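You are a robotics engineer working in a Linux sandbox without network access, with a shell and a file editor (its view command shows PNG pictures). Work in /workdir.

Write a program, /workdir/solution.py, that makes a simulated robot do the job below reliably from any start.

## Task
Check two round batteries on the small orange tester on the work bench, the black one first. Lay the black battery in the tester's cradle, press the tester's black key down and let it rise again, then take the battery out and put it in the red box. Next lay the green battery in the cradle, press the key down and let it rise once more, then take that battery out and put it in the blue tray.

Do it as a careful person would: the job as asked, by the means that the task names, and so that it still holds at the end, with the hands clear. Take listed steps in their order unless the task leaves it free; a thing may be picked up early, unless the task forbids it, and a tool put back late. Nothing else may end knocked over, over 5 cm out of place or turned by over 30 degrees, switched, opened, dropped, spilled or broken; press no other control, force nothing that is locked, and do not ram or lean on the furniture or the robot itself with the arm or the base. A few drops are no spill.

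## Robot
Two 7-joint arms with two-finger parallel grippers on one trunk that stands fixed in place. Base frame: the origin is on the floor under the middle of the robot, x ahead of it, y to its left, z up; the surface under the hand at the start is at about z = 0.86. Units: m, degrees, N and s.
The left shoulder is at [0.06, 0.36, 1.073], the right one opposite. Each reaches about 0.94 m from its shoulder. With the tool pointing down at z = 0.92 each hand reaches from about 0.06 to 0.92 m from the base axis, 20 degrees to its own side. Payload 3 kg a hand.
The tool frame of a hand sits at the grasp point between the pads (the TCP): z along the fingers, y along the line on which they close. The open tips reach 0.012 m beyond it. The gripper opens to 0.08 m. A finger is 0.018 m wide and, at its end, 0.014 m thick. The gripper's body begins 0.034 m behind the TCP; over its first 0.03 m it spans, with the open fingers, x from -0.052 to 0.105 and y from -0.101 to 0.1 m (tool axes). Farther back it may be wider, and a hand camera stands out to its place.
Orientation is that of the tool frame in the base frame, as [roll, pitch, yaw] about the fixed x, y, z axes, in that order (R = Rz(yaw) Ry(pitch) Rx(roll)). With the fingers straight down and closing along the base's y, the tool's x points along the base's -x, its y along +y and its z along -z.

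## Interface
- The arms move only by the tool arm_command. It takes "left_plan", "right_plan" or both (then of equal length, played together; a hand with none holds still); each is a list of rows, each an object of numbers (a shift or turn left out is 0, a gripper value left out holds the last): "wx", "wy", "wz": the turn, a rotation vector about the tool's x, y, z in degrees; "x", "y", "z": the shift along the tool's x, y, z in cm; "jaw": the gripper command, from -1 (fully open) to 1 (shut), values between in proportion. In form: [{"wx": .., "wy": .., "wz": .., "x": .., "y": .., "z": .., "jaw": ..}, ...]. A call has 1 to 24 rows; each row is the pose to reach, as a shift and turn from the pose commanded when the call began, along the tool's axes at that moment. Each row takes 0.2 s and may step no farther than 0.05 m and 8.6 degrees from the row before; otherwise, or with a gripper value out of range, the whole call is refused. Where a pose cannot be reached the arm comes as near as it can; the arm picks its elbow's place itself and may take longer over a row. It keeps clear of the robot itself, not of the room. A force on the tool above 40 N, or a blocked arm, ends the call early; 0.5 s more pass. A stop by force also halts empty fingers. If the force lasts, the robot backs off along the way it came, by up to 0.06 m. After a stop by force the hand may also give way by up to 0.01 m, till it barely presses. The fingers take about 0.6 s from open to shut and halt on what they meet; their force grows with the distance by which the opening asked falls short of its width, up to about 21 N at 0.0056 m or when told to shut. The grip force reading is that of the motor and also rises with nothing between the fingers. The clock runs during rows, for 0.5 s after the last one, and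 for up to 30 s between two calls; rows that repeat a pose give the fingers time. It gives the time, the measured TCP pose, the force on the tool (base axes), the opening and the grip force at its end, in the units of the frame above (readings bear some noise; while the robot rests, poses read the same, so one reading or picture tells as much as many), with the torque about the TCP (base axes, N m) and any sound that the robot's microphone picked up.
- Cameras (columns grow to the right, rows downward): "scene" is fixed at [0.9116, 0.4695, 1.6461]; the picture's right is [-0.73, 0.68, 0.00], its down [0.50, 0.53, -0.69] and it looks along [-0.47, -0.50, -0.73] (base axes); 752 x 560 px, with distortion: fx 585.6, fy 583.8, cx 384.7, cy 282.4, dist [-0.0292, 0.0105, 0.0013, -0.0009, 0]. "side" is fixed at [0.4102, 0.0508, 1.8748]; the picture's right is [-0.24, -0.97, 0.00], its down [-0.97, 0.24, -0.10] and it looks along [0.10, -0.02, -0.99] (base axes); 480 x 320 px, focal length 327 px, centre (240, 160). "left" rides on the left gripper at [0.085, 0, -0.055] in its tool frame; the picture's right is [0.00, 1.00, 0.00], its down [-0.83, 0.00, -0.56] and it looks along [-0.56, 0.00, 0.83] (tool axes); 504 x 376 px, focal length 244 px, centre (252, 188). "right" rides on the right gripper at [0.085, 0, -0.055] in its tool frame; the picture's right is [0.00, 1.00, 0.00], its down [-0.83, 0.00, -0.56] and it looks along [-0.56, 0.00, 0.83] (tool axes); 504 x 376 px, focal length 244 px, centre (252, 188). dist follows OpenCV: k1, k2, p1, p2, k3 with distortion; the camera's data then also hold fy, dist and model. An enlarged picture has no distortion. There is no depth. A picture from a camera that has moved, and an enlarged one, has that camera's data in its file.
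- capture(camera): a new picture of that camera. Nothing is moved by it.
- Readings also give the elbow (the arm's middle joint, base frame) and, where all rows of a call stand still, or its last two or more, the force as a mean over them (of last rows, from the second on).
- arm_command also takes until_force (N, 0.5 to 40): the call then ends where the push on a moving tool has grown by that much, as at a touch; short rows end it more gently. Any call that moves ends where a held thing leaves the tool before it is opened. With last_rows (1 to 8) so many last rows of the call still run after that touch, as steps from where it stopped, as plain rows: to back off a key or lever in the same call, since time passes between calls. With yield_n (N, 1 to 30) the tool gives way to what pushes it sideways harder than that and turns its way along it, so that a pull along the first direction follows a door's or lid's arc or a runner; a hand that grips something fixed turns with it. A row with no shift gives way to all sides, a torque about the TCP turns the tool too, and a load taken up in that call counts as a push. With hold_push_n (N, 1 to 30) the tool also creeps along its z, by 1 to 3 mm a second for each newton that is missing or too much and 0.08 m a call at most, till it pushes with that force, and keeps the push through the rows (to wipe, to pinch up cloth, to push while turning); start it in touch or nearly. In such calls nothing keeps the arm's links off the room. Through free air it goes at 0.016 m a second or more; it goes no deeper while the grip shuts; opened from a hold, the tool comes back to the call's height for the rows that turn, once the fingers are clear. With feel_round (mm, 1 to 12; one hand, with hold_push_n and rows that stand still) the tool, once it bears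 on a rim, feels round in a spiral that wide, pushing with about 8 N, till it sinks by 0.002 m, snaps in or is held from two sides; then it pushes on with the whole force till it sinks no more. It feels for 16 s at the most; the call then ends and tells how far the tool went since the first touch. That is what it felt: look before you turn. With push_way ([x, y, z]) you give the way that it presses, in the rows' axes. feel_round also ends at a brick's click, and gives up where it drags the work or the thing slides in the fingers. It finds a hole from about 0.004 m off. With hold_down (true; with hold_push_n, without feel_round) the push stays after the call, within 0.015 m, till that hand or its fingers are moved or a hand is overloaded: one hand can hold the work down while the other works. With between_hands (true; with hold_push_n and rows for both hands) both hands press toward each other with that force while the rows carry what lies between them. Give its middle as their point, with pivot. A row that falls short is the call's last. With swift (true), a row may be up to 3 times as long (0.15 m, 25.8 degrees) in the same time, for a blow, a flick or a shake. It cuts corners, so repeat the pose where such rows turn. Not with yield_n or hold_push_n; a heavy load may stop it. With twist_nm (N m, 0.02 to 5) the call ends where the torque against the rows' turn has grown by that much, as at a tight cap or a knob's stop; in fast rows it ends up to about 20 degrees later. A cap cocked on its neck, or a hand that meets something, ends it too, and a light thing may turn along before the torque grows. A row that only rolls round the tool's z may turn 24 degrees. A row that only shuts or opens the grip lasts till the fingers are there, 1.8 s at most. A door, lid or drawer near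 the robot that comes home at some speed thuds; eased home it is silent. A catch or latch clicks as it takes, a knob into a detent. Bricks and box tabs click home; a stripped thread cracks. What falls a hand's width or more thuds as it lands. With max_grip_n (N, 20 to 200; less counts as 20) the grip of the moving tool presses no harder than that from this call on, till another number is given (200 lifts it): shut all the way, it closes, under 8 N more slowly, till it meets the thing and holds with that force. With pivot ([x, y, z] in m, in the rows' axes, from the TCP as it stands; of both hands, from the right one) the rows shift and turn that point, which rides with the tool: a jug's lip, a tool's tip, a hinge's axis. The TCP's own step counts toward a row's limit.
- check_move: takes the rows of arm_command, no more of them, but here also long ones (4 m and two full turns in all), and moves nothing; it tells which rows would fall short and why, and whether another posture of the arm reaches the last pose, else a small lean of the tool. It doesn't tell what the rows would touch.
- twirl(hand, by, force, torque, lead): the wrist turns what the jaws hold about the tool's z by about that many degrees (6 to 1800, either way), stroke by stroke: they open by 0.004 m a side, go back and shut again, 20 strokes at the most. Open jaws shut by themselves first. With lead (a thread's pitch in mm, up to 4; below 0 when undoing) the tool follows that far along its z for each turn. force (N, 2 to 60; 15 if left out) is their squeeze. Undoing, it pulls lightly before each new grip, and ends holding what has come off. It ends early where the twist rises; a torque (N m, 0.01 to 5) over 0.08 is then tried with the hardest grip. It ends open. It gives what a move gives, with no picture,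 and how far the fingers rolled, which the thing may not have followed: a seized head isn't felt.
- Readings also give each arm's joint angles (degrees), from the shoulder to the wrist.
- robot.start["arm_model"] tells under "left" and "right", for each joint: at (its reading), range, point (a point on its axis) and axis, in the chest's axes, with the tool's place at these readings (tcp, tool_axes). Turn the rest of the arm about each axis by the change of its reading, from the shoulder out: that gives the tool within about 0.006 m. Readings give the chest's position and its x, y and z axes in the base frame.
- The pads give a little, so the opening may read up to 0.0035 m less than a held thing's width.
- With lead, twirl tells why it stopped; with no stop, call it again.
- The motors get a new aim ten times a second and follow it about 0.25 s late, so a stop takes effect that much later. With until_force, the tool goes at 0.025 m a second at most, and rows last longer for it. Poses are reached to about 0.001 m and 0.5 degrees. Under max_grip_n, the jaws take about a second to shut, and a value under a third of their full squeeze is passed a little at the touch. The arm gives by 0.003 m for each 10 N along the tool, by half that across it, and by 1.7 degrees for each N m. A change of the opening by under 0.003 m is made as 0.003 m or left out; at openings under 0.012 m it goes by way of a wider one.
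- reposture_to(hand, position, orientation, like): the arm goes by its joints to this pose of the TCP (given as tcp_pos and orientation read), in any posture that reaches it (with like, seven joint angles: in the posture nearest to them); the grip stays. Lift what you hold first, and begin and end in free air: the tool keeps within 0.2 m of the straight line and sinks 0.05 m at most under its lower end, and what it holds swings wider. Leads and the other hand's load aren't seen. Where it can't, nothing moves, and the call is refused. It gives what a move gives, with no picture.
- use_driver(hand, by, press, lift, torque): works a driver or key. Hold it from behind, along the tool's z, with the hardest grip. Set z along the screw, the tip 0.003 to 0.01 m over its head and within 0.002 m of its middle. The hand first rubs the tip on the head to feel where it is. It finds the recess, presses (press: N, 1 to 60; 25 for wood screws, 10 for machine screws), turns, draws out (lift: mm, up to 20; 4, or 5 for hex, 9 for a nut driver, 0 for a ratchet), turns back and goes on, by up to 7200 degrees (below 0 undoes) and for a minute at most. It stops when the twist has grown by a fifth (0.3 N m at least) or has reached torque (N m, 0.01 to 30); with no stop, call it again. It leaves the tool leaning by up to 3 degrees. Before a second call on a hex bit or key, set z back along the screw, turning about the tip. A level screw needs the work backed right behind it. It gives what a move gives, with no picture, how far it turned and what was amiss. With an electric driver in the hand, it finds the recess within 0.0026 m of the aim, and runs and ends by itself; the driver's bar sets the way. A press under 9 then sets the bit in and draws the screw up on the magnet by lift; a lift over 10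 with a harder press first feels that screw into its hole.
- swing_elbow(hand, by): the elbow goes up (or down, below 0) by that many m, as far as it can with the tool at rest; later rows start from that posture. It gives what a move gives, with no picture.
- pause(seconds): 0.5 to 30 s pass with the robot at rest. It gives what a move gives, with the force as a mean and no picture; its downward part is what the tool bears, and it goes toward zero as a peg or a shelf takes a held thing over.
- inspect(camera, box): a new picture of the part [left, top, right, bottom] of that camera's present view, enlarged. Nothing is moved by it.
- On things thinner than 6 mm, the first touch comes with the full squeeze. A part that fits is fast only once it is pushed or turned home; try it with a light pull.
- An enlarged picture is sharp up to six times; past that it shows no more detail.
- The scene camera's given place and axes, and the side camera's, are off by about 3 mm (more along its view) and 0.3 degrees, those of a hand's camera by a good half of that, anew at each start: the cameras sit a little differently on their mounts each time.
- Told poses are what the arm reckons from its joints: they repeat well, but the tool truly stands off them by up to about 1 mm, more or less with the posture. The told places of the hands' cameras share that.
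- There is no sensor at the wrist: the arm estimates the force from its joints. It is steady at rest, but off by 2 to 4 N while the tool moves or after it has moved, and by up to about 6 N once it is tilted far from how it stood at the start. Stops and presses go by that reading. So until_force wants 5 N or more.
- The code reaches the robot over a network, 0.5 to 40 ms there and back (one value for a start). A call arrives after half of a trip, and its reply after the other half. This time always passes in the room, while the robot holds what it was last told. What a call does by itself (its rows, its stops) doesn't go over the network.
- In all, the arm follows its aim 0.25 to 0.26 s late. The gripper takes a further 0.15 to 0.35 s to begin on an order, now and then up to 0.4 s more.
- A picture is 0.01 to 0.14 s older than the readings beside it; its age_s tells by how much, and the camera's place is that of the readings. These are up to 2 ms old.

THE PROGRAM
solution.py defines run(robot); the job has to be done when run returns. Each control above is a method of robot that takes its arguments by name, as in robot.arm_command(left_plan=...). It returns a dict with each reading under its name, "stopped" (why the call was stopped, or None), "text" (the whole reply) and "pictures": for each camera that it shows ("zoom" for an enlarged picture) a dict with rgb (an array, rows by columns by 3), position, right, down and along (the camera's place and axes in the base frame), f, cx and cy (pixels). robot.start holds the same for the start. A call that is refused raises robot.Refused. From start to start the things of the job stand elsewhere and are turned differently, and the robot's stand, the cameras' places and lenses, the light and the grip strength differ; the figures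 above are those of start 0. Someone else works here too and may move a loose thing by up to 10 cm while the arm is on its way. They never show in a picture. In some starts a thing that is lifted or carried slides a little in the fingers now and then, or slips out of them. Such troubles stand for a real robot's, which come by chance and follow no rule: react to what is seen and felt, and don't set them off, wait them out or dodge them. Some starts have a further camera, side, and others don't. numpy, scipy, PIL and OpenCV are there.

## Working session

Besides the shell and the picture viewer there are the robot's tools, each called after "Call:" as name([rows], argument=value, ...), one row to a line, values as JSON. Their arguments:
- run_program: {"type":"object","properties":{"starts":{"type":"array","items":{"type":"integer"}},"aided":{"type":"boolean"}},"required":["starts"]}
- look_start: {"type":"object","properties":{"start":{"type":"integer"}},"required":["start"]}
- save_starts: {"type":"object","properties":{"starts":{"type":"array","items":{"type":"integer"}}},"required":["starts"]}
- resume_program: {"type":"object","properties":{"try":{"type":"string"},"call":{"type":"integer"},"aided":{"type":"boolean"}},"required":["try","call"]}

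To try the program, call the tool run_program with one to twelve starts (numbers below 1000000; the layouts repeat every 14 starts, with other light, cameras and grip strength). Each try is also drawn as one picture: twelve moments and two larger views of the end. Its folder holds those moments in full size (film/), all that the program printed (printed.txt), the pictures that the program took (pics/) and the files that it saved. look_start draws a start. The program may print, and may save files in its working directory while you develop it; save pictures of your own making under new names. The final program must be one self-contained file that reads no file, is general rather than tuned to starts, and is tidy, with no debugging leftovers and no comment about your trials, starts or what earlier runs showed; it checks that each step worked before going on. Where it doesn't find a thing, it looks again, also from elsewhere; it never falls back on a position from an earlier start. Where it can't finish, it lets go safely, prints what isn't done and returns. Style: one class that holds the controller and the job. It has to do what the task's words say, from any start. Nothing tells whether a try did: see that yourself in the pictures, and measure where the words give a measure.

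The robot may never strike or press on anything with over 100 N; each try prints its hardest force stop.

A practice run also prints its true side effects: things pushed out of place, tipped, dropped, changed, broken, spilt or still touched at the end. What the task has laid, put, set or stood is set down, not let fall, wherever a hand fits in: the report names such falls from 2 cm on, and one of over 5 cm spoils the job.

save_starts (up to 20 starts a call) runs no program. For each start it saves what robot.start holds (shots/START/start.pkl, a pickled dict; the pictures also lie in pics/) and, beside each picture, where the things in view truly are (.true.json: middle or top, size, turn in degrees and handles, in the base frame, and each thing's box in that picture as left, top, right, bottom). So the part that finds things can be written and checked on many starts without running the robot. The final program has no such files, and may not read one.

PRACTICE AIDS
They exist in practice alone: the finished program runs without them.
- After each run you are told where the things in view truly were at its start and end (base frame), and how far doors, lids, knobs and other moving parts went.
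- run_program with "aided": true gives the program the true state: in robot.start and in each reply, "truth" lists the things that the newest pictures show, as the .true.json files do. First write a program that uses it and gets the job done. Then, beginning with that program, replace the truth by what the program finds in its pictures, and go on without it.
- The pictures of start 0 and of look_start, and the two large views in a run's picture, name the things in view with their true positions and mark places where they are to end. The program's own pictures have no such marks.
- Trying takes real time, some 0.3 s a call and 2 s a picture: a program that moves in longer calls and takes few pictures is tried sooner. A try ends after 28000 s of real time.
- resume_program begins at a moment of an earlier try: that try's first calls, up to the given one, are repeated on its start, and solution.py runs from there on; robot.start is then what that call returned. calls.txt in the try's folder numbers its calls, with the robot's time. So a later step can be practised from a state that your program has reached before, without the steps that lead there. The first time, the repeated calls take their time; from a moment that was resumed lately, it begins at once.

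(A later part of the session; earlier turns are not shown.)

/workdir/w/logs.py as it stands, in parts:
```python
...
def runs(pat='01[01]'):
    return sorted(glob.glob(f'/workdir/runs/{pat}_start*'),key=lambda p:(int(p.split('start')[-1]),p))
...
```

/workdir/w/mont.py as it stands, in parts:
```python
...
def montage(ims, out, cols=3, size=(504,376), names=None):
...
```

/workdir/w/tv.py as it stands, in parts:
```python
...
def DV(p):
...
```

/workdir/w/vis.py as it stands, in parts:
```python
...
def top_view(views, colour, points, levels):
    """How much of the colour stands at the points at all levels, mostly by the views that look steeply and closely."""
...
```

```bash
cd /workdir; cat w/dev1.py; cat w/eng.py; cat w/vis.py
```

```text
import pickle, traceback, builtins
_dbg=[]
def print(*a,**k): _dbg.append(' '.join(map(str,a)))
class Dev(BatteryCheck):
    def __init__(s, robot):
        super().__init__(robot); s.log=[]; s.tag='start'; s.truth={}; s.learn(robot.start)
    def learn(s, rep):
        for t in rep.get('truth', []):
            n=t['name']
            if n=='rechargeable battery':
                if 'green' not in s.truth:
                    if t['centre'][2]<0.869: s.truth['green']=t
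                    continue
                tray=s.truth.get('battery tray')
                if t['tilt']==0 and t['centre'][2]==0.87 and t['yaw'] in (-177.0,-174.0): s.truth['tray%d'%t['yaw']]=t
                elif t['centre'][2]==0.87 and any(k.startswith('tray-') and abs(v['yaw']-t['yaw'])<3 for k,v in s.truth.items()): pass
                else: s.truth['green']=t
            elif n=='battery': s.truth['black']=t
            elif n=='battery tray':
                if 'top' in t: s.truth[n]=t
            elif n=='soap scrap': pass
            else: s.truth[n]=t
    def true(s, name):
        T=s.truth
        if name in ('black','green'): t=T[name]; return np.r_[t['centre'], t['yaw'], 0]
        if name=='box': t=T['spent battery box']; return np.r_[t['centre'][:2],0.86,t['yaw'],0]
        if name=='tray': t=T['battery tray']; return np.r_[t['top'][:2],0.86,t['yaw'],0]
        t=T['battery tester cradle']; p=np.r_[t['top'][:2],0.86,t['yaw']+90,0]; p[:3]=on_thing(p,-CRADLE); return p
    def view(s, rep, key, hand=None):
        s.learn(rep)
        s.log.append(dict(tag=s.tag, pic=rep['pictures'][key], key=key, hand=hand, truth=dict(s.truth), raw=rep.get('truth'), pose=hand and s.measured(hand), gap=hand and s.reply[hand+'_finger_gap'], time=s.reply['time'], held=s.held, things={k:v.copy() for k,v in s.things.items()}))
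        return rep
    def follow(s,*a,**k):
        try: super().follow(*a,**k)
        finally:
            old={k:v for k,v in s.truth.items()}
            s.learn(s.reply)
            if s.reply.get('heard'): print('   heard', s.reply['heard'], s.reply['time'])
            for k,v in s.truth.items():
                if k in old and 'size' in v and not (s.held and k in('black','green')):
                    a,b=(np.array(t.get('centre',t.get('top'))) for t in (old[k],v))
                    if np.linalg.norm(a-b)>0.006: print('   MOVED',k,a,b,old[k].get('yaw'),v.get('yaw'),'t',s.reply['time'],s.tag,{h:np.round(s.pose[h][:3],2) for h in HANDS})
    def calibrate(s):
        s.tag='calib'
        for hand in HANDS:
            s.view(s.robot.inspect(camera=hand, box=[104,235,400,345]),'zoom',hand)
    def survey(s):
        s.tag='survey%d'%sum(l['tag'].startswith('survey') and l['key']=='scene' for l in s.log)
        s.survey_views()
        s.things={n:s.true(n) for n in ('black','green','box','tray','tester')}
        H=np.zeros(SHAPE,np.float32)
        T=s.truth
        def stamp(c,yaw,size,top):
            r=s.region(np.r_[c,yaw],size); H[r]=np.maximum(H[r],top-0.86)
        for k,t in T.items():
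            if 'foot_top_z' in t and k not in ('black','green','spent battery box','battery tester') and not k.startswith('tray-'):
                if k=='label printer': stamp(np.array(t['centre'])+[0,-0.013,0],t['yaw'],(0.13,0.17),0.923)
                else: stamp(t['centre'],t['yaw'],t['size'],t['foot_top_z'][1])
            if k=='label word dial': stamp(t['centre'],0,(0.03,0.03),0.935)
        s.surveyed=H
        s.contents={n:np.zeros(SHAPE,bool) for n in CONTAINERS}
        for k,t in T.items():
            if k.startswith('tray-'): s.contents['tray']|=s.region(np.r_[t['centre'],t['yaw']],(0.052,0.015))
        s.update_map()
        print('survey done', s.reply['time'], {k:np.round(v,3).tolist() for k,v in s.things.items()})
    def measure_battery(s, colour, views):
        for l in s.log[-2:]: l['tag']='battery_'+colour
        new=s.true(colour)
        print('   battery', colour, s.truth[colour]['centre'], s.truth[colour]['yaw'], s.truth[colour]['tilt'], 't', s.reply['time'])
        moved=np.linalg.norm(new[:2]-s.things[colour][:2])>0.02
        s.things[colour]=new
        if moved: raise RuntimeError('battery moved')
    def inhand(s, colour, hand):
        q=s.measured(hand); F=attitude(q); t=s.truth[colour]
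        return F.T@(np.array(t['centre'])-q[:3]), F.T@direction(t['yaw'])
    def measure_held(s, colour):
        s.note('held', colour, s.held.hand)
        s.held.centre, s.held.axis = s.inhand(colour, s.held.hand)
    def measure_goal(s, hand, goal):
        s.tag='goal_'+goal
        s.view(s.robot.capture(camera=hand),hand,hand)
        if goal=='tester': s.close_up(hand, on_thing(s.things[goal],(0,0),0.03), 0.075)
        s.things[goal]=s.true(goal)
    def note(s, tag, colour, hand):
        s.tag=tag+'_'+colour
        if tag.startswith('key'):
            s.view(s.robot.capture(camera=hand),hand,hand); return
        if tag in ('gripped','held','low'):
            s.view(s.robot.inspect(camera=hand, box=[152,180,352,330]),'zoom',hand)
        c,a=s.inhand(colour,hand); t=s.truth[colour]
        print('  ',tag,colour,hand,'pose',np.round(s.measured(hand),4).tolist(),'in hand mm',np.round(c*1000,1),'plan',np.round(s.held.centre*1000,1),'yaw',round(float(wrap(t['yaw']-s.measured(hand)[3]))),'tilt',t['tilt'],'gap',s.reply[hand+'_finger_gap'],'F',s.reply[hand+'_ft_force'],'t',s.reply['time'])
    def plan(s, colour, goal):
        g,t=super().plan(colour,goal); print('plan',colour,goal,'->',t,g.hand,np.round(g.pose,3).tolist(),g.gap,round(g.cost,1)); return g,t

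def run(robot):
    d=Dev(robot)
    try: d.run()
    except Exception: print(traceback.format_exc()); builtins.print('FAILED',_dbg[-1][-200:])
    open('dbg.txt','w').write('\n'.join(_dbg)+'\n')
    for l in d.log: l['held']=l['held'] and dict(vars(l['held']))
    pickle.dump(d.log,open('log.pkl','wb'))
from scipy.optimize import least_squares
from scipy.ndimage import gaussian_filter1d


def sample(image, pixels):
    flat = pixels.reshape(len(pixels), -1, 2).astype(np.float32)
    values = cv2.remap(image, flat, None, cv2.INTER_LINEAR, borderValue=(np.nan,) * 4)
    return values.reshape(pixels.shape[:-1] + image.shape[2:])


def pieces(*lines):
    """Cut (colour weights, polyline) pairs into straight pieces; seen from above, the weighted colour is higher on the left."""
    ends = np.concatenate([np.stack([line[:-1], line[1:]], 1) for _, line in lines])
    return ends, np.concatenate([np.tile(weights, (len(line) - 1, 1)) for weights, line in lines])


def trace(view, ends, weights, reach):
    """Search across each piece for the edge that it stands for: its pixel, the normal there, and how clear it is."""
    pixels = project(view, ends)
    along = pixels[:, 1] - pixels[:, 0]
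    normal = along[:, ::-1] * [1, -1] / np.maximum(np.linalg.norm(along, axis=1, keepdims=True), 1e-6)
    scale = view.f / np.linalg.norm(ends.mean(1) - view.position, axis=1)
    steps = np.linspace(-1, 1, 41)
    span = np.maximum(reach * scale, 3.0)
    across = (steps * span[:, None])[:, None, :, None] * normal[:, None, None]
    spots = pixels[:, None, None, 0] + np.linspace(0.05, 0.95, 8)[:, None, None] * along[:, None, None] + across
    profile = np.einsum('spkc,sc->sk', sample(view.rgb, spots), weights) / 8
    rise = np.array([gaussian_filter1d(row, max(1.0, 20 / width), order=1, mode='nearest') * max(1.0, 20 / width)
                     for row, width in zip(profile, span)])
    rise = np.nan_to_num(rise)
    best = (rise * (1 - 0.4 * steps ** 2))[:, 1:-1].argmax(1) + 1
    before, peak, after = (rise[np.arange(len(rise)), best + k] for k in (-1, 0, 1))
    shift = np.clip(0.5 * (before - after) / np.minimum(before - 2 * peak + after, -1e-9), -1, 1)
    found = pixels.mean(1) + ((steps[best] + shift / 20) * span)[:, None] * normal
    return found, normal / np.hypot(0.5, 0.00015 * scale)[:, None], np.clip(peak / 8.0, 0, 1)


def fit(model, start, spread, views, reaches):
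    """Move a model from its start, by about its spread, until its edges lie on those in the views."""
    start, spread = np.array(start, float), np.array(spread, float)
    moved = np.zeros(len(start))
    for reach in reaches:
        marks = [trace(view, *model(start + spread * moved, view), reach) for view in views]

        def misses(moved):
            return np.concatenate([((project(view, model(start + spread * moved, view)[0]).mean(1) - found) * normal).sum(1)
                                   for view, (found, normal, _) in zip(views, marks)])
        clear = np.concatenate([mark[2] for mark in marks])
        for width in (8.0, 4.0, 2.0, 1.5, 1.5):
            miss = misses(moved)
            slopes = np.stack([misses(moved + 0.01 * unit) - miss for unit in np.eye(len(moved))], 1) / 0.01
            trust = clear / (1 + (miss / width) ** 2) ** 2
            moved -= np.linalg.solve(slopes.T @ (trust[:, None] * slopes) + np.eye(len(moved)), slopes.T @ (trust * miss) + moved)
    fit.last=(marks,misses(moved),clear)
    return start + spread * moved, np.mean(clear * (np.abs(misses(moved)) < 2.5))
RED, BLUE, GREY = np.array([1.0, 0, 0]), np.array([0, 0, 1.0]), np.ones(3) / 3
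REDDISH, WARM = np.array([0.5, -1.0, 0]), np.array([1.0, 0, -1.0])
BENCH_COLOUR = np.array([175.0, 135.0, 90.0])
BAND, END_MINUS, END_PLUS, LOOK_RADIUS = 0.011, -0.0245, 0.0245, 0.007


def ramp(value, zero, one):
    return np.clip((value - zero) / (one - zero), 0, 1)


CLASSES = ('red', 'blue', 'orange', 'green', 'grey', 'dark', 'white')
def colour_classes(rgb):
    light, a, b = np.moveaxis(cv2.cvtColor(np.clip(rgb / 255, 0, 1).astype(np.float32), cv2.COLOR_RGB2Lab), -1, 0)
    grey = ramp(np.hypot(a, b - 6), 19, 11)
    return dict(red=ramp(a, 12, 24) * ramp(a - 0.7 * b, 0, 8), blue=ramp(b, -8, -18),
                orange=ramp(a, 11, 19) * ramp(b, 33, 43), green=ramp(a, -3, -14) * ramp(b, 2, 12),
                grey=grey, dark=grey * ramp(light, 55, 30), white=grey * ramp(light, 40, 62))


def battery_looks(body, full, alien):
    return [(body, 0, full, [(-22, -6, -6, 6)]), (body, 0, full, [(-6, 9, -6, 6)]), ('white', 0, 0.8, [(14, 23, -5, 5)]),
            *[(alien, 1.2, 0.15, [box]) for box in ((-22, 9, 10, 15), (-22, 9, -15, -10), (-36, -29, -6, 6))],
            *[('white', 1.1, 0.1, [box]) for box in ((12, 25, 10, 15), (12, 25, -15, -10), (29, 35, -6, 6))]]


def border(x, y, width):
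    return [(-x, x, y - width, y), (-x, x, -y, width - y), (-x, width - x, -y, y), (x - width, x, -y, y)]


LOOKS = {'black': ([0.003], battery_looks('dark', 0.6, 'grey')), 'green': ([0.003], battery_looks('green', 0.8, 'green')),
         'tester': ([0.03], [('orange', 0, 0.8, [(-54, 54, -41, 41)]), ('orange', 1, 0, [(-49, -31, -26, 26)]),
                             ('grey', 0, 1, [(11, 25, -27, -13)]), ('orange', 1.5, 0, border(66, 54, 9))]),
         'box': ([0.005, 0.044], [('red', 0, 1, border(49, 39, 12)), ('red', 1, 0, border(60, 50, 9))]),
         'tray': ([0.003, 0.015], [('blue', 0, 1, border(74, 41, 10)), ('blue', 1, 0, border(85, 53, 9))])}


def top_view(views, colour, points, levels):
    """How much of the colour stands at the points at all levels, mostly by the views that look steeply and closely."""
    total, weight = 0.0, 1e-12
    for view in views:
        pixels = [project(view, points + [0, 0, level]) for level in levels]
        seen = np.min([np.where(spot[..., 1] < view.tips, sample(view.classes[colour], spot), np.nan) for spot in pixels], 0)
        rays = view.position - points
        share = rays[..., 2] ** 8 / np.sum(rays ** 2, -1) ** 6 * np.isfinite(seen)
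        total, weight = total + np.nan_to_num(seen) * share, weight + share
    return (total / weight).astype(np.float32)


def search(name, views, area, heights, cell=0.002):
    """The place and turn in the area at which the views look most like the thing, with a score from 0 to 1."""
    levels, parts = LOOKS[name]
    reach = int(max(np.hypot(*np.abs(box).reshape(2, 2).max(1)) for part in parts for box in part[3]) / 1000 / cell) + 1
    offsets = 1000 * cell * (np.indices((2 * reach + 1,) * 2) - reach)
    xs, ys = (np.arange(low - reach * cell, high + reach * cell, cell) for low, high in area)
    best = (-1.0, None)
    for height in heights:
        points = np.stack(np.meshgrid(xs, ys, [height], indexing='ij'), -1)[:, :, 0]
        maps = {colour: top_view(views, colour, points, levels) for colour in {part[0] for part in parts}}
        for yaw in range(0, 180 if name in CONTAINERS else 360, 6):
            u, v = (np.tensordot(direction(yaw + turn)[:2], offsets, 1) for turn in (0, 90))
            score = 1.0
            for colour, zero, one, boxes in parts:
                kernel = np.max([ramp(np.min([u - a, b - u, v - c, d - v], 0), -1, 1) for a, b, c, d in boxes], 0)
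                share = cv2.filter2D(maps[colour], -1, (kernel / kernel.sum()).astype(np.float32))
                score = score * ramp(share[reach:-reach, reach:-reach], zero, one)
            i, j = np.unravel_index(score.argmax(), score.shape)
            if search.debug is not None: search.debug.append((xs[reach:-reach],ys[reach:-reach],score))
            if score[i, j] > best[0]:
                best = (score[i, j], np.array([xs[i + reach], ys[j + reach], height, yaw, 0.0]))
    return best[::-1]
search.debug=None


def rectangle(size, centre=(0, 0), corner=0.012):
    """The sides of a rectangle, short of its corners, anticlockwise in four pieces each."""
    x, y = np.divide(size, 2)
    sides = [((-x + corner, -y), (x - corner, -y)), ((x, -y + corner), (x, y - corner))]
    return [centre + sign * np.linspace(a, b, 5) for sign in (1, -1) for a, b in sides]


def outline(thing, view, weights, lines, low, high):
    """The outline of an upright wall: its foot where it faces the camera, and its top elsewhere."""
    axes = np.array([direction(thing[3]), direction(thing[3] + 90)])
    ends, weights = pieces(*[(weights, thing[:3] + line @ axes) for line in lines])
    facing = np.cross(ends[:, 1] - ends[:, 0], view.position - ends[:, 0])[:, 2] < 0
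    ends[..., 2] += np.where(facing, low, high)[:, None]
    return ends, weights


KEY_RADIUS, DISPLAY = 0.011, np.array([-0.040, 0.0, 0.0196, 0.0536])
def tester_edges(thing, view):
    key = KEY + KEY_RADIUS * direction(np.linspace(0, 360, 13), np.zeros(13))[:2].T
    parts = [outline(thing, view, -WARM, rectangle(DISPLAY[2:], DISPLAY[:2], 0.002), TESTER_HEIGHT, TESTER_HEIGHT),
             outline(thing, view, -WARM, [key], WALL_HEIGHT, KEY_HEIGHT)]
    return [np.concatenate(part) for part in zip(*parts)]


def container_edges(name):
    kind = CONTAINERS[name]
    return lambda thing, view: outline(thing, view, kind['tint'], rectangle(kind['size']), 0.002, kind['height'] - 0.001)
CONTAINERS['box']['tint'], CONTAINERS['tray']['tint'] = REDDISH, -WARM


def battery_edges(battery, view):
    axis, ray = direction(battery[3], battery[4]), view.position - battery[:3]
    ray -= (ray @ axis) * axis
    facing = ray / np.linalg.norm(ray)
    limb = np.arccos(LOOK_RADIUS / np.linalg.norm(ray))

    def curve(along, around):
        along, around = (np.reshape(values, (-1, 1)) for values in (along, around))
        return battery[:3] + along * axis + LOOK_RADIUS * (np.cos(around) * facing + np.sin(around) * np.cross(facing, axis))
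    body, band, arc = np.linspace(-0.023, 0.009, 6), np.linspace(0.013, 0.023, 3), np.linspace(-1.2, 1.2, 7)
    return pieces((RED, curve(body, limb)), (-RED, curve(body, -limb)), (-BLUE, curve(band, limb)), (BLUE, curve(band, -limb)),
                  (RED, curve(END_MINUS, arc)), (-RED, curve(BAND, arc)), (BLUE, curve(END_PLUS, arc)))
```

```bash
cd /workdir/w; for f in ds.py tv.py tf.py cal.py cal2.py logs.py mont.py base.py; do echo "#### $f"; cat $f; done; ls ../runs; ls -la . | head -40; df -h /workdir /tmp
```

```text
#### ds.py
from cal2 import *
import os
G=np.array([0.0092,0.0092,0.0083,0.0083,0.0093])
def dataset(p):
    L=log(p); err={}
    for h in HANDS:
        vs=[TV(l) for l in L if l['tag']=='survey0' and l['hand']==h]
        for v in vs: v.centre=v.centre-0.5
        err[h]=fit(pad_model(G),np.zeros(3),[0.002]*3,vs,(0.006,0.003,0.0012))[0]
    out=[]
    for l in L:
        if not l['hand'] or l['tag']=='calib': continue
        q=l['pic']; F=attitude(l['pose'])
        v=SimpleNamespace(position=l['pose'][:3]+F@(MOUNT+err[l['hand']]),axes=F@AX,f=q['f'],centre=np.array([q['cx'],q['cy']])-0.5,rgb=q['rgb'],
            tag=l['tag'],hand=l['hand'],pose=l['pose'],gap=l['gap'],truth=l['truth'],held=l['held'],things=l['things'],time=l['time'])
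        out.append(v)
    return out
def DS(p):
    f=p+'/ds.pkl'
    if not os.path.exists(f): pickle.dump(dataset(p),open(f,'wb'))
    D=pickle.load(open(f,'rb'))
    for v in D: v.rgb=v.rgb.astype(np.float32)
    return D
def true(T,name):
    if name in ('black','green'): t=T[name]; return np.r_[t['centre'], t['yaw'], 0]
    if name=='box': t=T['spent battery box']; return np.r_[t['centre'][:2],0.86,t['yaw'],0]
    if name=='tray': t=T['battery tray']; return np.r_[t['top'][:2],0.86,t['yaw'],0]
    t=T['battery tester cradle']; p=np.r_[t['top'][:2],0.86,t['yaw']+90,0]; p[:3]=on_thing(p,-CRADLE)
    g=np.round(p[:2]/0.01)*0.01
    if np.abs(g-p[:2]).max()<0.0006: p[:2]=g
    return p
def rect(v,thing,z,half=(0.065,0.05),step=0.0002):
    xs=np.arange(-half[0],half[0]+1e-9,step); ys=np.arange(-half[1],half[1]+1e-9,step)
    P=thing[:3]+xs[None,:,None]*direction(thing[3])-ys[:,None,None]*direction(thing[3]+90)+[0,0,z]
    return sample(v.rgb,project(v,P))
#### tv.py
from ds import *
import warnings,time; warnings.simplefilter('ignore')
CRADLE=np.array([0.012,0.020]); KEY=np.array([0.018,-0.020])
exec(open('/workdir/w/vis.py').read())
def DV(p):
    D=DS(p)
    for v in D:
        v.tips=project(v,v.pose[:3]+attitude(v.pose)@[0.009,0,0.012])[1]
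    for h in HANDS:
        P=lattice((0.35,0.75),(-0.4,0.4),(0.86,0.86),0.01)[None]
        c=np.concatenate([sample(v.rgb,project(v,P))[0][project(v,P)[0,:,1]<v.tips] for v in D if v.tag=='survey0' and v.hand==h])
        g=(BENCH_COLOUR/np.nanmedian(c,0)).astype(np.float32)
        for v in D:
            if v.hand==h: v.rgb*=g; v.classes=colour_classes(v.rgb)
    return D
AREA=((0.27,0.95),(-0.5,0.5))
if __name__=='__main__':
    ims=[]
    for p in runs()[int(sys.argv[1]):int(sys.argv[2])]:
        D=DV(p); S=[v for v in D if v.tag=='survey0']; T=S[-1].truth; t0=time.time(); line=p.split('_')[-1]
        for n,hs in (('black',[0.867]),('green',[0.867]),('tester',[0.86]),('box',[0.86]),('tray',[0.86])):
            search.debug=[]
            q,s=search(n,S,AREA,hs); t=true(T,n)
            xs,ys,_=search.debug[0]; m=np.max([d[2] for d in search.debug],0); far=np.hypot(xs[:,None]-t[0],ys[None]-t[1])>(0.04 if n in('black','green') else 0.1)
            i,j=np.unravel_index((m*far).argmax(),m.shape)
            dy=wrap(q[3]-t[3]) if n not in CONTAINERS else wrap(2*(q[3]-t[3]))/2
            line+=f' | {n} {s:.2f}/{m[i,j]:.2f}'+(f'@{xs[i]:.2f},{ys[j]:.2f}' if n=='black' else '')+f' {1e3*np.linalg.norm(q[:2]-t[:2]):.0f}mm {dy:.0f}'
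        print(line,round(time.time()-t0,1),flush=True)
#### tf.py
from tv import *
rng=np.random.default_rng(0)
def err(q,t):
    d=q[:3]-t[:3]; return np.r_[1e3*d@direction(t[3]),1e3*d@direction(t[3]+90),1e3*d[2],wrap(q[3]-t[3]),q[4]-t[4]]
R={}; pics={}
def rec(k,q,t,ql,p,v,model):
    R.setdefault(k,[]).append(np.r_[err(q,t),ql]); pics.setdefault(k,[]).append((p.split('_')[-1],v,model,q,fit.last[0][-1]))
for p in runs():
    D=DV(p); S=[v for v in D if v.tag=='survey0']
    for n in ('black','green','tester','box','tray'):
        t=true(S[-1].truth,n); m=battery_edges if n in('black','green') else tester_edges if n=='tester' else container_edges(n)
        vs=sorted(S,key=lambda v:-((v.position-t[:3])[2]**8/np.sum((v.position-t[:3])**2)**6*(0<project(v,t[:3])[1]<v.tips)*(0<project(v,t[:3])[0]<504)))[:3]
        q,ql=fit(m,t+rng.normal(size=5)*[.0015,.0015,0,3,0],[.004,.004,.002,8,0.01],vs[::-1],(0.005,0.003,0.002)); rec('survey '+n,q,t,ql,p,vs[0],m)
    for i,v in enumerate(D):
        if v.tag.startswith('battery') and D[i-1].tag==v.tag and (i+1==len(D) or D[i+1].tag!=v.tag or sum(w.tag==v.tag for w in D[max(0,i-3):i+1])%2==0):
            c=v.tag[8:]; t=true(v.truth,c); where='cradle' if t[2]>0.88 else 'bench' if t[2]<0.869 else 'in'
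            q,ql=fit(battery_edges,t+rng.normal(size=5)*[.0015,.0015,0,3,0],[.004,.004,.002,8,4],D[i-1:i+1],(0.004,0.002,0.001)); rec(where+' '+c,q,t,ql,p,v,battery_edges)
        if v.tag.startswith('goal'):
            n=v.tag[5:]; t=true(v.truth,n); m=tester_edges if n=='tester' else container_edges(n)
            q,ql=fit(m,t+rng.normal(size=5)*[.001,.001,0,1,0],[.004,.004,.002,4,0.01],[v],(0.004,0.002,0.001)); rec(v.tag+(' zoom' if v.f>250 else ''),q,t,ql,p,v,m)
np.set_printoptions(precision=2,suppress=True,linewidth=200)
for k,a in sorted(R.items()):
    a=np.array(a); print(f'{k:18s}',len(a),'mean',a.mean(0)[:5],'sd',a.std(0)[:5],'max',abs(a).max(0)[:5],'q',np.percentile(a[:,5],[0,10,50]))
if len(sys.argv)>1:
    k=sys.argv[1]; a=np.array(R[k]); o=np.argsort(a[:,5])[:6]
    montage([draw(pics[k][i][1],pics[k][i][2],pics[k][i][3],2,pics[k][i][4]) for i in o],'a.png',cols=3,size=(630,470),names=[pics[k][i][0]+str(a[i].round(1)) for i in o])
#### cal.py
import sys; sys.path.insert(0,'/workdir/w')
from logs import *; from mont import montage
exec(open('/workdir/w/core1.py').read()+open('/workdir/w/eng.py').read())
C=pickle.load(open('/workdir/w/calib.pkl','rb'))
MOUNT=np.array([0.085,0,-0.055]); AX=np.array([[0,1,0],[-0.8268,0,-0.5625],[-0.5625,0,0.8268]]).T
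def TV(l):
    p=l['pic']; F=attitude(l['pose'])
    return SimpleNamespace(position=MOUNT,axes=AX,f=p['f'],centre=np.array([p['cx'],p['cy']]),rgb=p['rgb'].astype(np.float32))
if __name__=='__main__':
    v=TV(C[0]); print(v.position,v.axes); print([TV(c).position.round(4) for c in C[:4]])
    m=np.mean([c['pic']['rgb'] for c in C],0).astype(np.uint8)
    im=cv2.resize(C[6]['pic']['rgb'][130:330,:130,::-1],None,fx=5,fy=5,interpolation=cv2.INTER_CUBIC)
    cv2.imwrite('/workdir/w/a.png',np.hstack([im,cv2.resize(m[130:330,:130,::-1],None,fx=5,fy=5,interpolation=cv2.INTER_CUBIC)]))
    def back(u,axis,val):
        d=v.axes@np.r_[(np.array(u)-v.centre)/v.f,1]; return v.position+d*(val-v.position[axis])/d[axis]
    for u in [(38,168),(13,229),(40,272),(78,166),(74,272)]: print(u,back(u,0,0.009).round(4),back(u,2,-0.008).round(4))
#### cal2.py
from cal import *
from data import load
RED=(1,0,0); GREY=(1/3,1/3,1/3)
def line(a,b,n): return np.linspace(a,b,n+1)
def pad_lines(g,gap=0.08):
    y=gap/2
    return [line((0.009,y+g[0],0.008),(0.009,y+g[1],-0.003),3), line((0.007,y+g[2],-0.0055),(-0.007,y+g[3],-0.0055),3), line((0.009,y+0.002,g[4]),(0.009,y+0.007,g[4]),2)]
def pad_model(g):
    def model(shift,view):
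        L=pad_lines(g)
        return pieces(*[(GREY,l-shift) for l in L],*[(GREY,(l*[1,-1,1])[::-1]-shift) for l in L])
    return model
def draw(view,model,pose,k=2,marks=None):
    im=cv2.resize(np.clip(view.rgb,0,255).astype(np.uint8)[:,:,::-1],None,fx=k,fy=k,interpolation=cv2.INTER_CUBIC)
    for a,b in (project(view,model(pose,view)[0])+0.5)*k-0.5:
        cv2.line(im,tuple(np.rint(a*16).astype(int)),tuple(np.rint(b*16).astype(int)),(255,0,255),1,cv2.LINE_AA,4)
    if marks is not None:
        for f,c in zip(marks[0],marks[2]): cv2.circle(im,tuple(np.rint(((f+0.5)*k-0.5)*16).astype(int)),32,(0,int(255*c),255-int(255*c)),-1,cv2.LINE_AA,4)
    return im
if __name__=='__main__':
    S=[]
    for i in range(80):
        s=load(i)[0]
        for h in HANDS:
            R=Rotation.from_euler('xyz',s[h+'_orientation'],degrees=True).as_matrix(); p=s['pictures'][h]
            S.append(SimpleNamespace(position=MOUNT,axes=AX,f=p['f'],centre=np.array([p['cx'],p['cy']]),rgb=p['rgb'].astype(np.float32)))
    Z=[TV(c) for c in C]
    for v in S+Z: v.centre=v.centre-0.5
    g=np.array([0.0092,0.0092,0.0083,0.0083,0.0093])
    for it in range(2):
        R=[]
        for v in S+Z:
            e,q=fit(pad_model(g),np.zeros(3),[0.002]*3,[v],(0.006,0.003,0.0012)); R.append((e,q,fit.last[0][0]))
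        E=np.array([r[0] for r in R]); Q=np.array([r[1] for r in R])
        print(it,g.round(5),'mean',(E.mean(0)*1e3).round(2),'zoom mean',(E[160:].mean(0)*1e3).round(2),'sd',(E.std(0)*1e3).round(2),'q',np.percentile(Q,[0,5,50]).round(2))
        def res(g): return np.concatenate([((project(v,pad_model(g)(r[0]-E.mean(0),v)[0]).mean(1)-r[2][0])*r[2][1]).sum(1)*r[2][2] for v,r in zip(S+Z,R)])
        s=least_squares(res,g,loss='cauchy',x_scale=1e-3,diff_step=1e-3); g=s.x; print('   rms',np.median(abs(s.fun)))
    D=np.array([E[160+2*i+k]-E[2*i+k] for i in range(19) for k in range(2)]); print('zoom-full',(D.mean(0)*1e3).round(2),(D.std(0)*1e3).round(2),(abs(D).max(0)*1e3).round(2))
    montage([draw((S+Z)[i],pad_model(g),E[i],2,R[i][2]) for i in list(np.argsort(Q[160:])[:4]+160)],'/workdir/w/a.png',cols=2,size=(800,597))
#### logs.py
import pickle,glob,re,numpy as np,cv2
def runs(pat='01[01]'):
    return sorted(glob.glob(f'/workdir/runs/{pat}_start*'),key=lambda p:(int(p.split('start')[-1]),p))
def log(p): return pickle.load(open(p+'/log.pkl','rb'))
#### mont.py
import pickle,cv2,numpy as np,sys
def montage(ims, out, cols=3, size=(504,376), names=None):
    T=[]
    for i,im in enumerate(ims):
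        im=cv2.resize(im,size,interpolation=cv2.INTER_AREA if im.shape[1]>size[0] else cv2.INTER_CUBIC)
        if im.ndim==2: im=cv2.cvtColor(im,cv2.COLOR_GRAY2BGR)
        if names: cv2.putText(im,str(names[i]),(5,18),0,0.6,(255,0,255),2)
        T.append(im)
    while len(T)%cols: T.append(np.zeros_like(T[0]))
    cv2.imwrite(out,np.vstack([np.hstack(T[i:i+cols]) for i in range(0,len(T),cols)]))
if __name__=='__main__':
    L=dict(pickle.load(open(sys.argv[1]+'/log.pkl','rb')))
    names=sys.argv[3:]
    montage([list(L[n]['pictures'].values())[0]['rgb'][:,:,::-1].copy() for n in names],sys.argv[2],names=names)
#### base.py
import numpy as np, cv2, pickle, time
from scipy.spatial.transform import Rotation as Rot

def down(yaw=0.0):
    return Rot.from_euler('z', yaw, degrees=True).as_matrix() @ np.diag([-1., 1., -1.])

class Ctl:
    def __init__(s, robot):
        s.r = robot; s.last = robot.start; s.pose = {}; s.log=[]
        for h in ('left', 'right'): s.sync(h)
    def meas(s, h):
        return np.array(s.last[h+'_tcp_pos']), Rot.from_euler('xyz', s.last[h+'_orientation'], degrees=True).as_matrix()
    def sync(s, h): s.pose[h] = s.meas(h)
    def rows(s, h, p, R, step=0.04, turn=7.0, jaw=None):
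        p0, R0 = s.pose[h]
        d = R0.T @ (np.array(p) - p0); w = Rot.from_matrix(R0.T @ R).as_rotvec(degrees=True)
        n = max(1, int(np.ceil(max(np.linalg.norm(d)/step, np.linalg.norm(w)/turn))))
        rows = []
        for i in range(1, n+1):
            t = i/n
            row = dict(zip(('x','y','z','wx','wy','wz'), [float(v) for v in np.r_[d*t*100, w*t]]))
            if jaw is not None: row['jaw'] = jaw
            rows.append(row)
        return rows
    def move(s, h, p, R=None, step=0.04, turn=7.0, jaw=None, hold=0, **kw):
        if R is None: R = s.pose[h][1]
        rows = s.rows(h, p, R, step, turn, jaw)
        if len(rows) + hold > 24:
            p0, R0 = s.pose[h]
            s.move(h, (p0+p)/2, R0 @ Rot.from_rotvec(Rot.from_matrix(R0.T@R).as_rotvec()/2).as_matrix(), step, turn, jaw, **kw)
            return s.move(h, p, R, step, turn, jaw, hold, **kw)
        rows += [rows[-1]]*hold
        s.last = s.r.arm_command(**{h+'_plan': rows}, **kw)
        s.pose[h] = (np.array(p, float), R)
        m = s.meas(h)
        print('move', h, np.round(p,4), '->', m[0], s.last[h+'_orientation'], 'F', s.last[h+'_ft_force'], 'gap', s.last[h+'_finger_gap'], s.last[h+'_finger_force'], s.last['stopped'], 't', s.last['time'], list(s.last.get('pictures', {})))
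        if s.last['stopped']: s.sync(h)
        return s.last
    def keep(s, name, rep):
        s.log.append((name, rep)); pickle.dump(s.log, open('log.pkl','wb'))
        return rep
def proj(c, p):
    d = np.array(p) - c['position']
    return np.array([c['cx'] + c['f']*(d@c['right'])/(d@c['along']), c['cy'] + c['f']*(d@c['down'])/(d@c['along'])])
def zoom(s, cam, p, half):
    c = s.r.capture(camera=cam)['pictures'][cam]
    u = proj(c, p)
    return s.r.inspect(camera=cam, box=[int(u[0]-half), int(u[1]-half*.75), int(u[0]+half), int(u[1]+half*.75)])
def tilt(yaw, pitch, flip=False):
    # fingers lean toward the direction yaw by pitch
    R = Rot.from_euler('z', yaw, degrees=True).as_matrix() @ Rot.from_euler('y', -pitch, degrees=True).as_matrix() @ down(180 if flip else 0)
    return R
def bat(r, name='battery'):
    for t in r.get('truth', []):
        if t['name'] == name: return t
def tcp_for(tip, R):
    # tip: middle of the finger ends
    return np.array(tip) - 0.012*R[:,2]
002_start0
003_start0
004_start0
005_start5
009_start0
009_start1
010_start0
010_start1
010_start2
010_start3
010_start4
010_start5
010_start6
011_start10
011_start11
011_start12
011_start13
011_start14
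011_start15
011_start16
011_start17
011_start18
011_start7
011_start8
011_start9
012_start9
013_start9
total 44080
drwxr-xr-x 2 agent agent     4096 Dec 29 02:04 .
drwxr-xr-x 7 agent agent     4096 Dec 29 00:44 ..
-rw-r--r-- 1 agent agent  2138340 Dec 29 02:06 a.png
-rw-r--r-- 1 agent agent  2932469 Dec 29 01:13 b.png
-rw-r--r-- 1 agent agent     2881 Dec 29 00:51 base.py
-rw-r--r-- 1 agent agent  2428872 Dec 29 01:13 black.png
-rw-r--r-- 1 agent agent     1148 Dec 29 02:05 cal.py
-rw-r--r-- 1 agent agent     2508 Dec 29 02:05 cal2.py
-rw-r--r-- 1 agent agent 21728514 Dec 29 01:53 calib.pkl
-rw-r--r-- 1 agent agent     2092 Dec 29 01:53 col.py
-rw-r--r-- 1 agent agent    25191 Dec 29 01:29 core1.py
-rw-r--r-- 1 agent agent      966 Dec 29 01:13 data.py
-rw-r--r-- 1 agent agent      545 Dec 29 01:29 dbg1.py
-rw-r--r-- 1 agent agent     5888 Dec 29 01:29 dev1.py
-rw-r--r-- 1 agent agent     1707 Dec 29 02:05 ds.py
-rw-r--r-- 1 agent agent     3225 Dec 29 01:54 eng.py
-rw-r--r-- 1 agent agent  1835387 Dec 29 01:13 green.png
-rw-r--r-- 1 agent agent     1022 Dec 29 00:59 handpic.py
-rw-r--r-- 1 agent agent      221 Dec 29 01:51 logs.py
-rw-r--r-- 1 agent agent      756 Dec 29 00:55 mont.py
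-rw-r--r-- 1 agent agent     1425 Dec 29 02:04 o1.txt
-rw-r--r-- 1 agent agent     1291 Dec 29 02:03 o2.txt
-rw-r--r-- 1 agent agent  2857890 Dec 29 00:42 sc0.png
-rw-r--r-- 1 agent agent  2773566 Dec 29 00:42 sc1.png
-rw-r--r-- 1 agent agent  2614012 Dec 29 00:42 sc2.png
-rw-r--r-- 1 agent agent  2654789 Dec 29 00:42 sc3.png
-rw-r--r-- 1 agent agent  3038553 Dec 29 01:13 tester.png
-rw-r--r-- 1 agent agent     2153 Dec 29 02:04 tf.py
-rw-r--r-- 1 agent agent     1590 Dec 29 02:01 tv.py
-rw-r--r-- 1 agent agent     6565 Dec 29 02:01 vis.py
Filesystem      Size  Used Avail Use% Mounted on
/dev/vda        252G  3.7G   78G   5% /
/dev/vda        252G  3.7G   78G   5% /
```

View /workdir/start0/pics/000_scene.png

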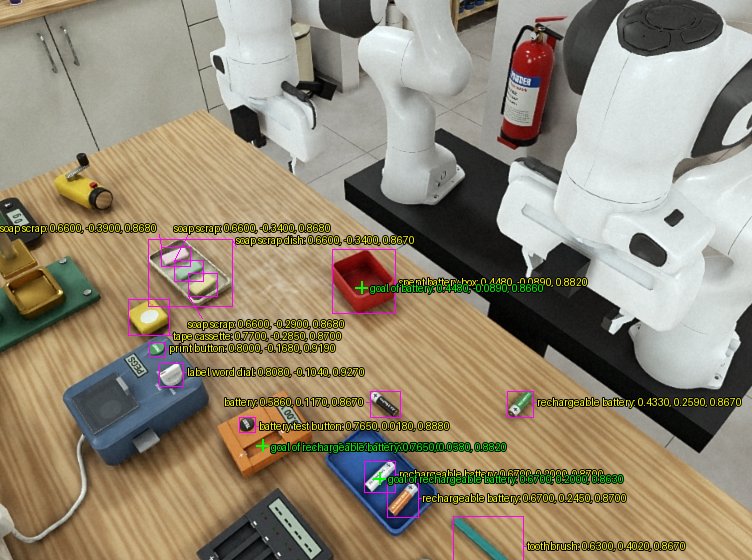

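```bash
cd /workdir/w; cat > o.py <<'E'
from tv import *
ims=[]
for p in runs()[:14]:
    D=DV(p); S=[v for v in D if v.tag=='survey0']
    for v in S: v.classes={c:v.rgb[...,i].copy() for i,c in enumerate('rgb')}
    xs=np.arange(1.0,0.25,-0.002); ys=np.arange(0.5,-0.5,-0.002)
    P=np.stack(np.meshgrid(xs,ys,[0.865],indexing='ij'),-1)[:,:,0]
    ims.append(np.clip(np.dstack([top_view(S,c,P,[0]) for c in 'bgr']),0,255).astype(np.uint8))
montage(ims,'a.png',cols=4,size=(500,375),names=list(range(14)))
E
python o.py
```

```text
(no output)
```

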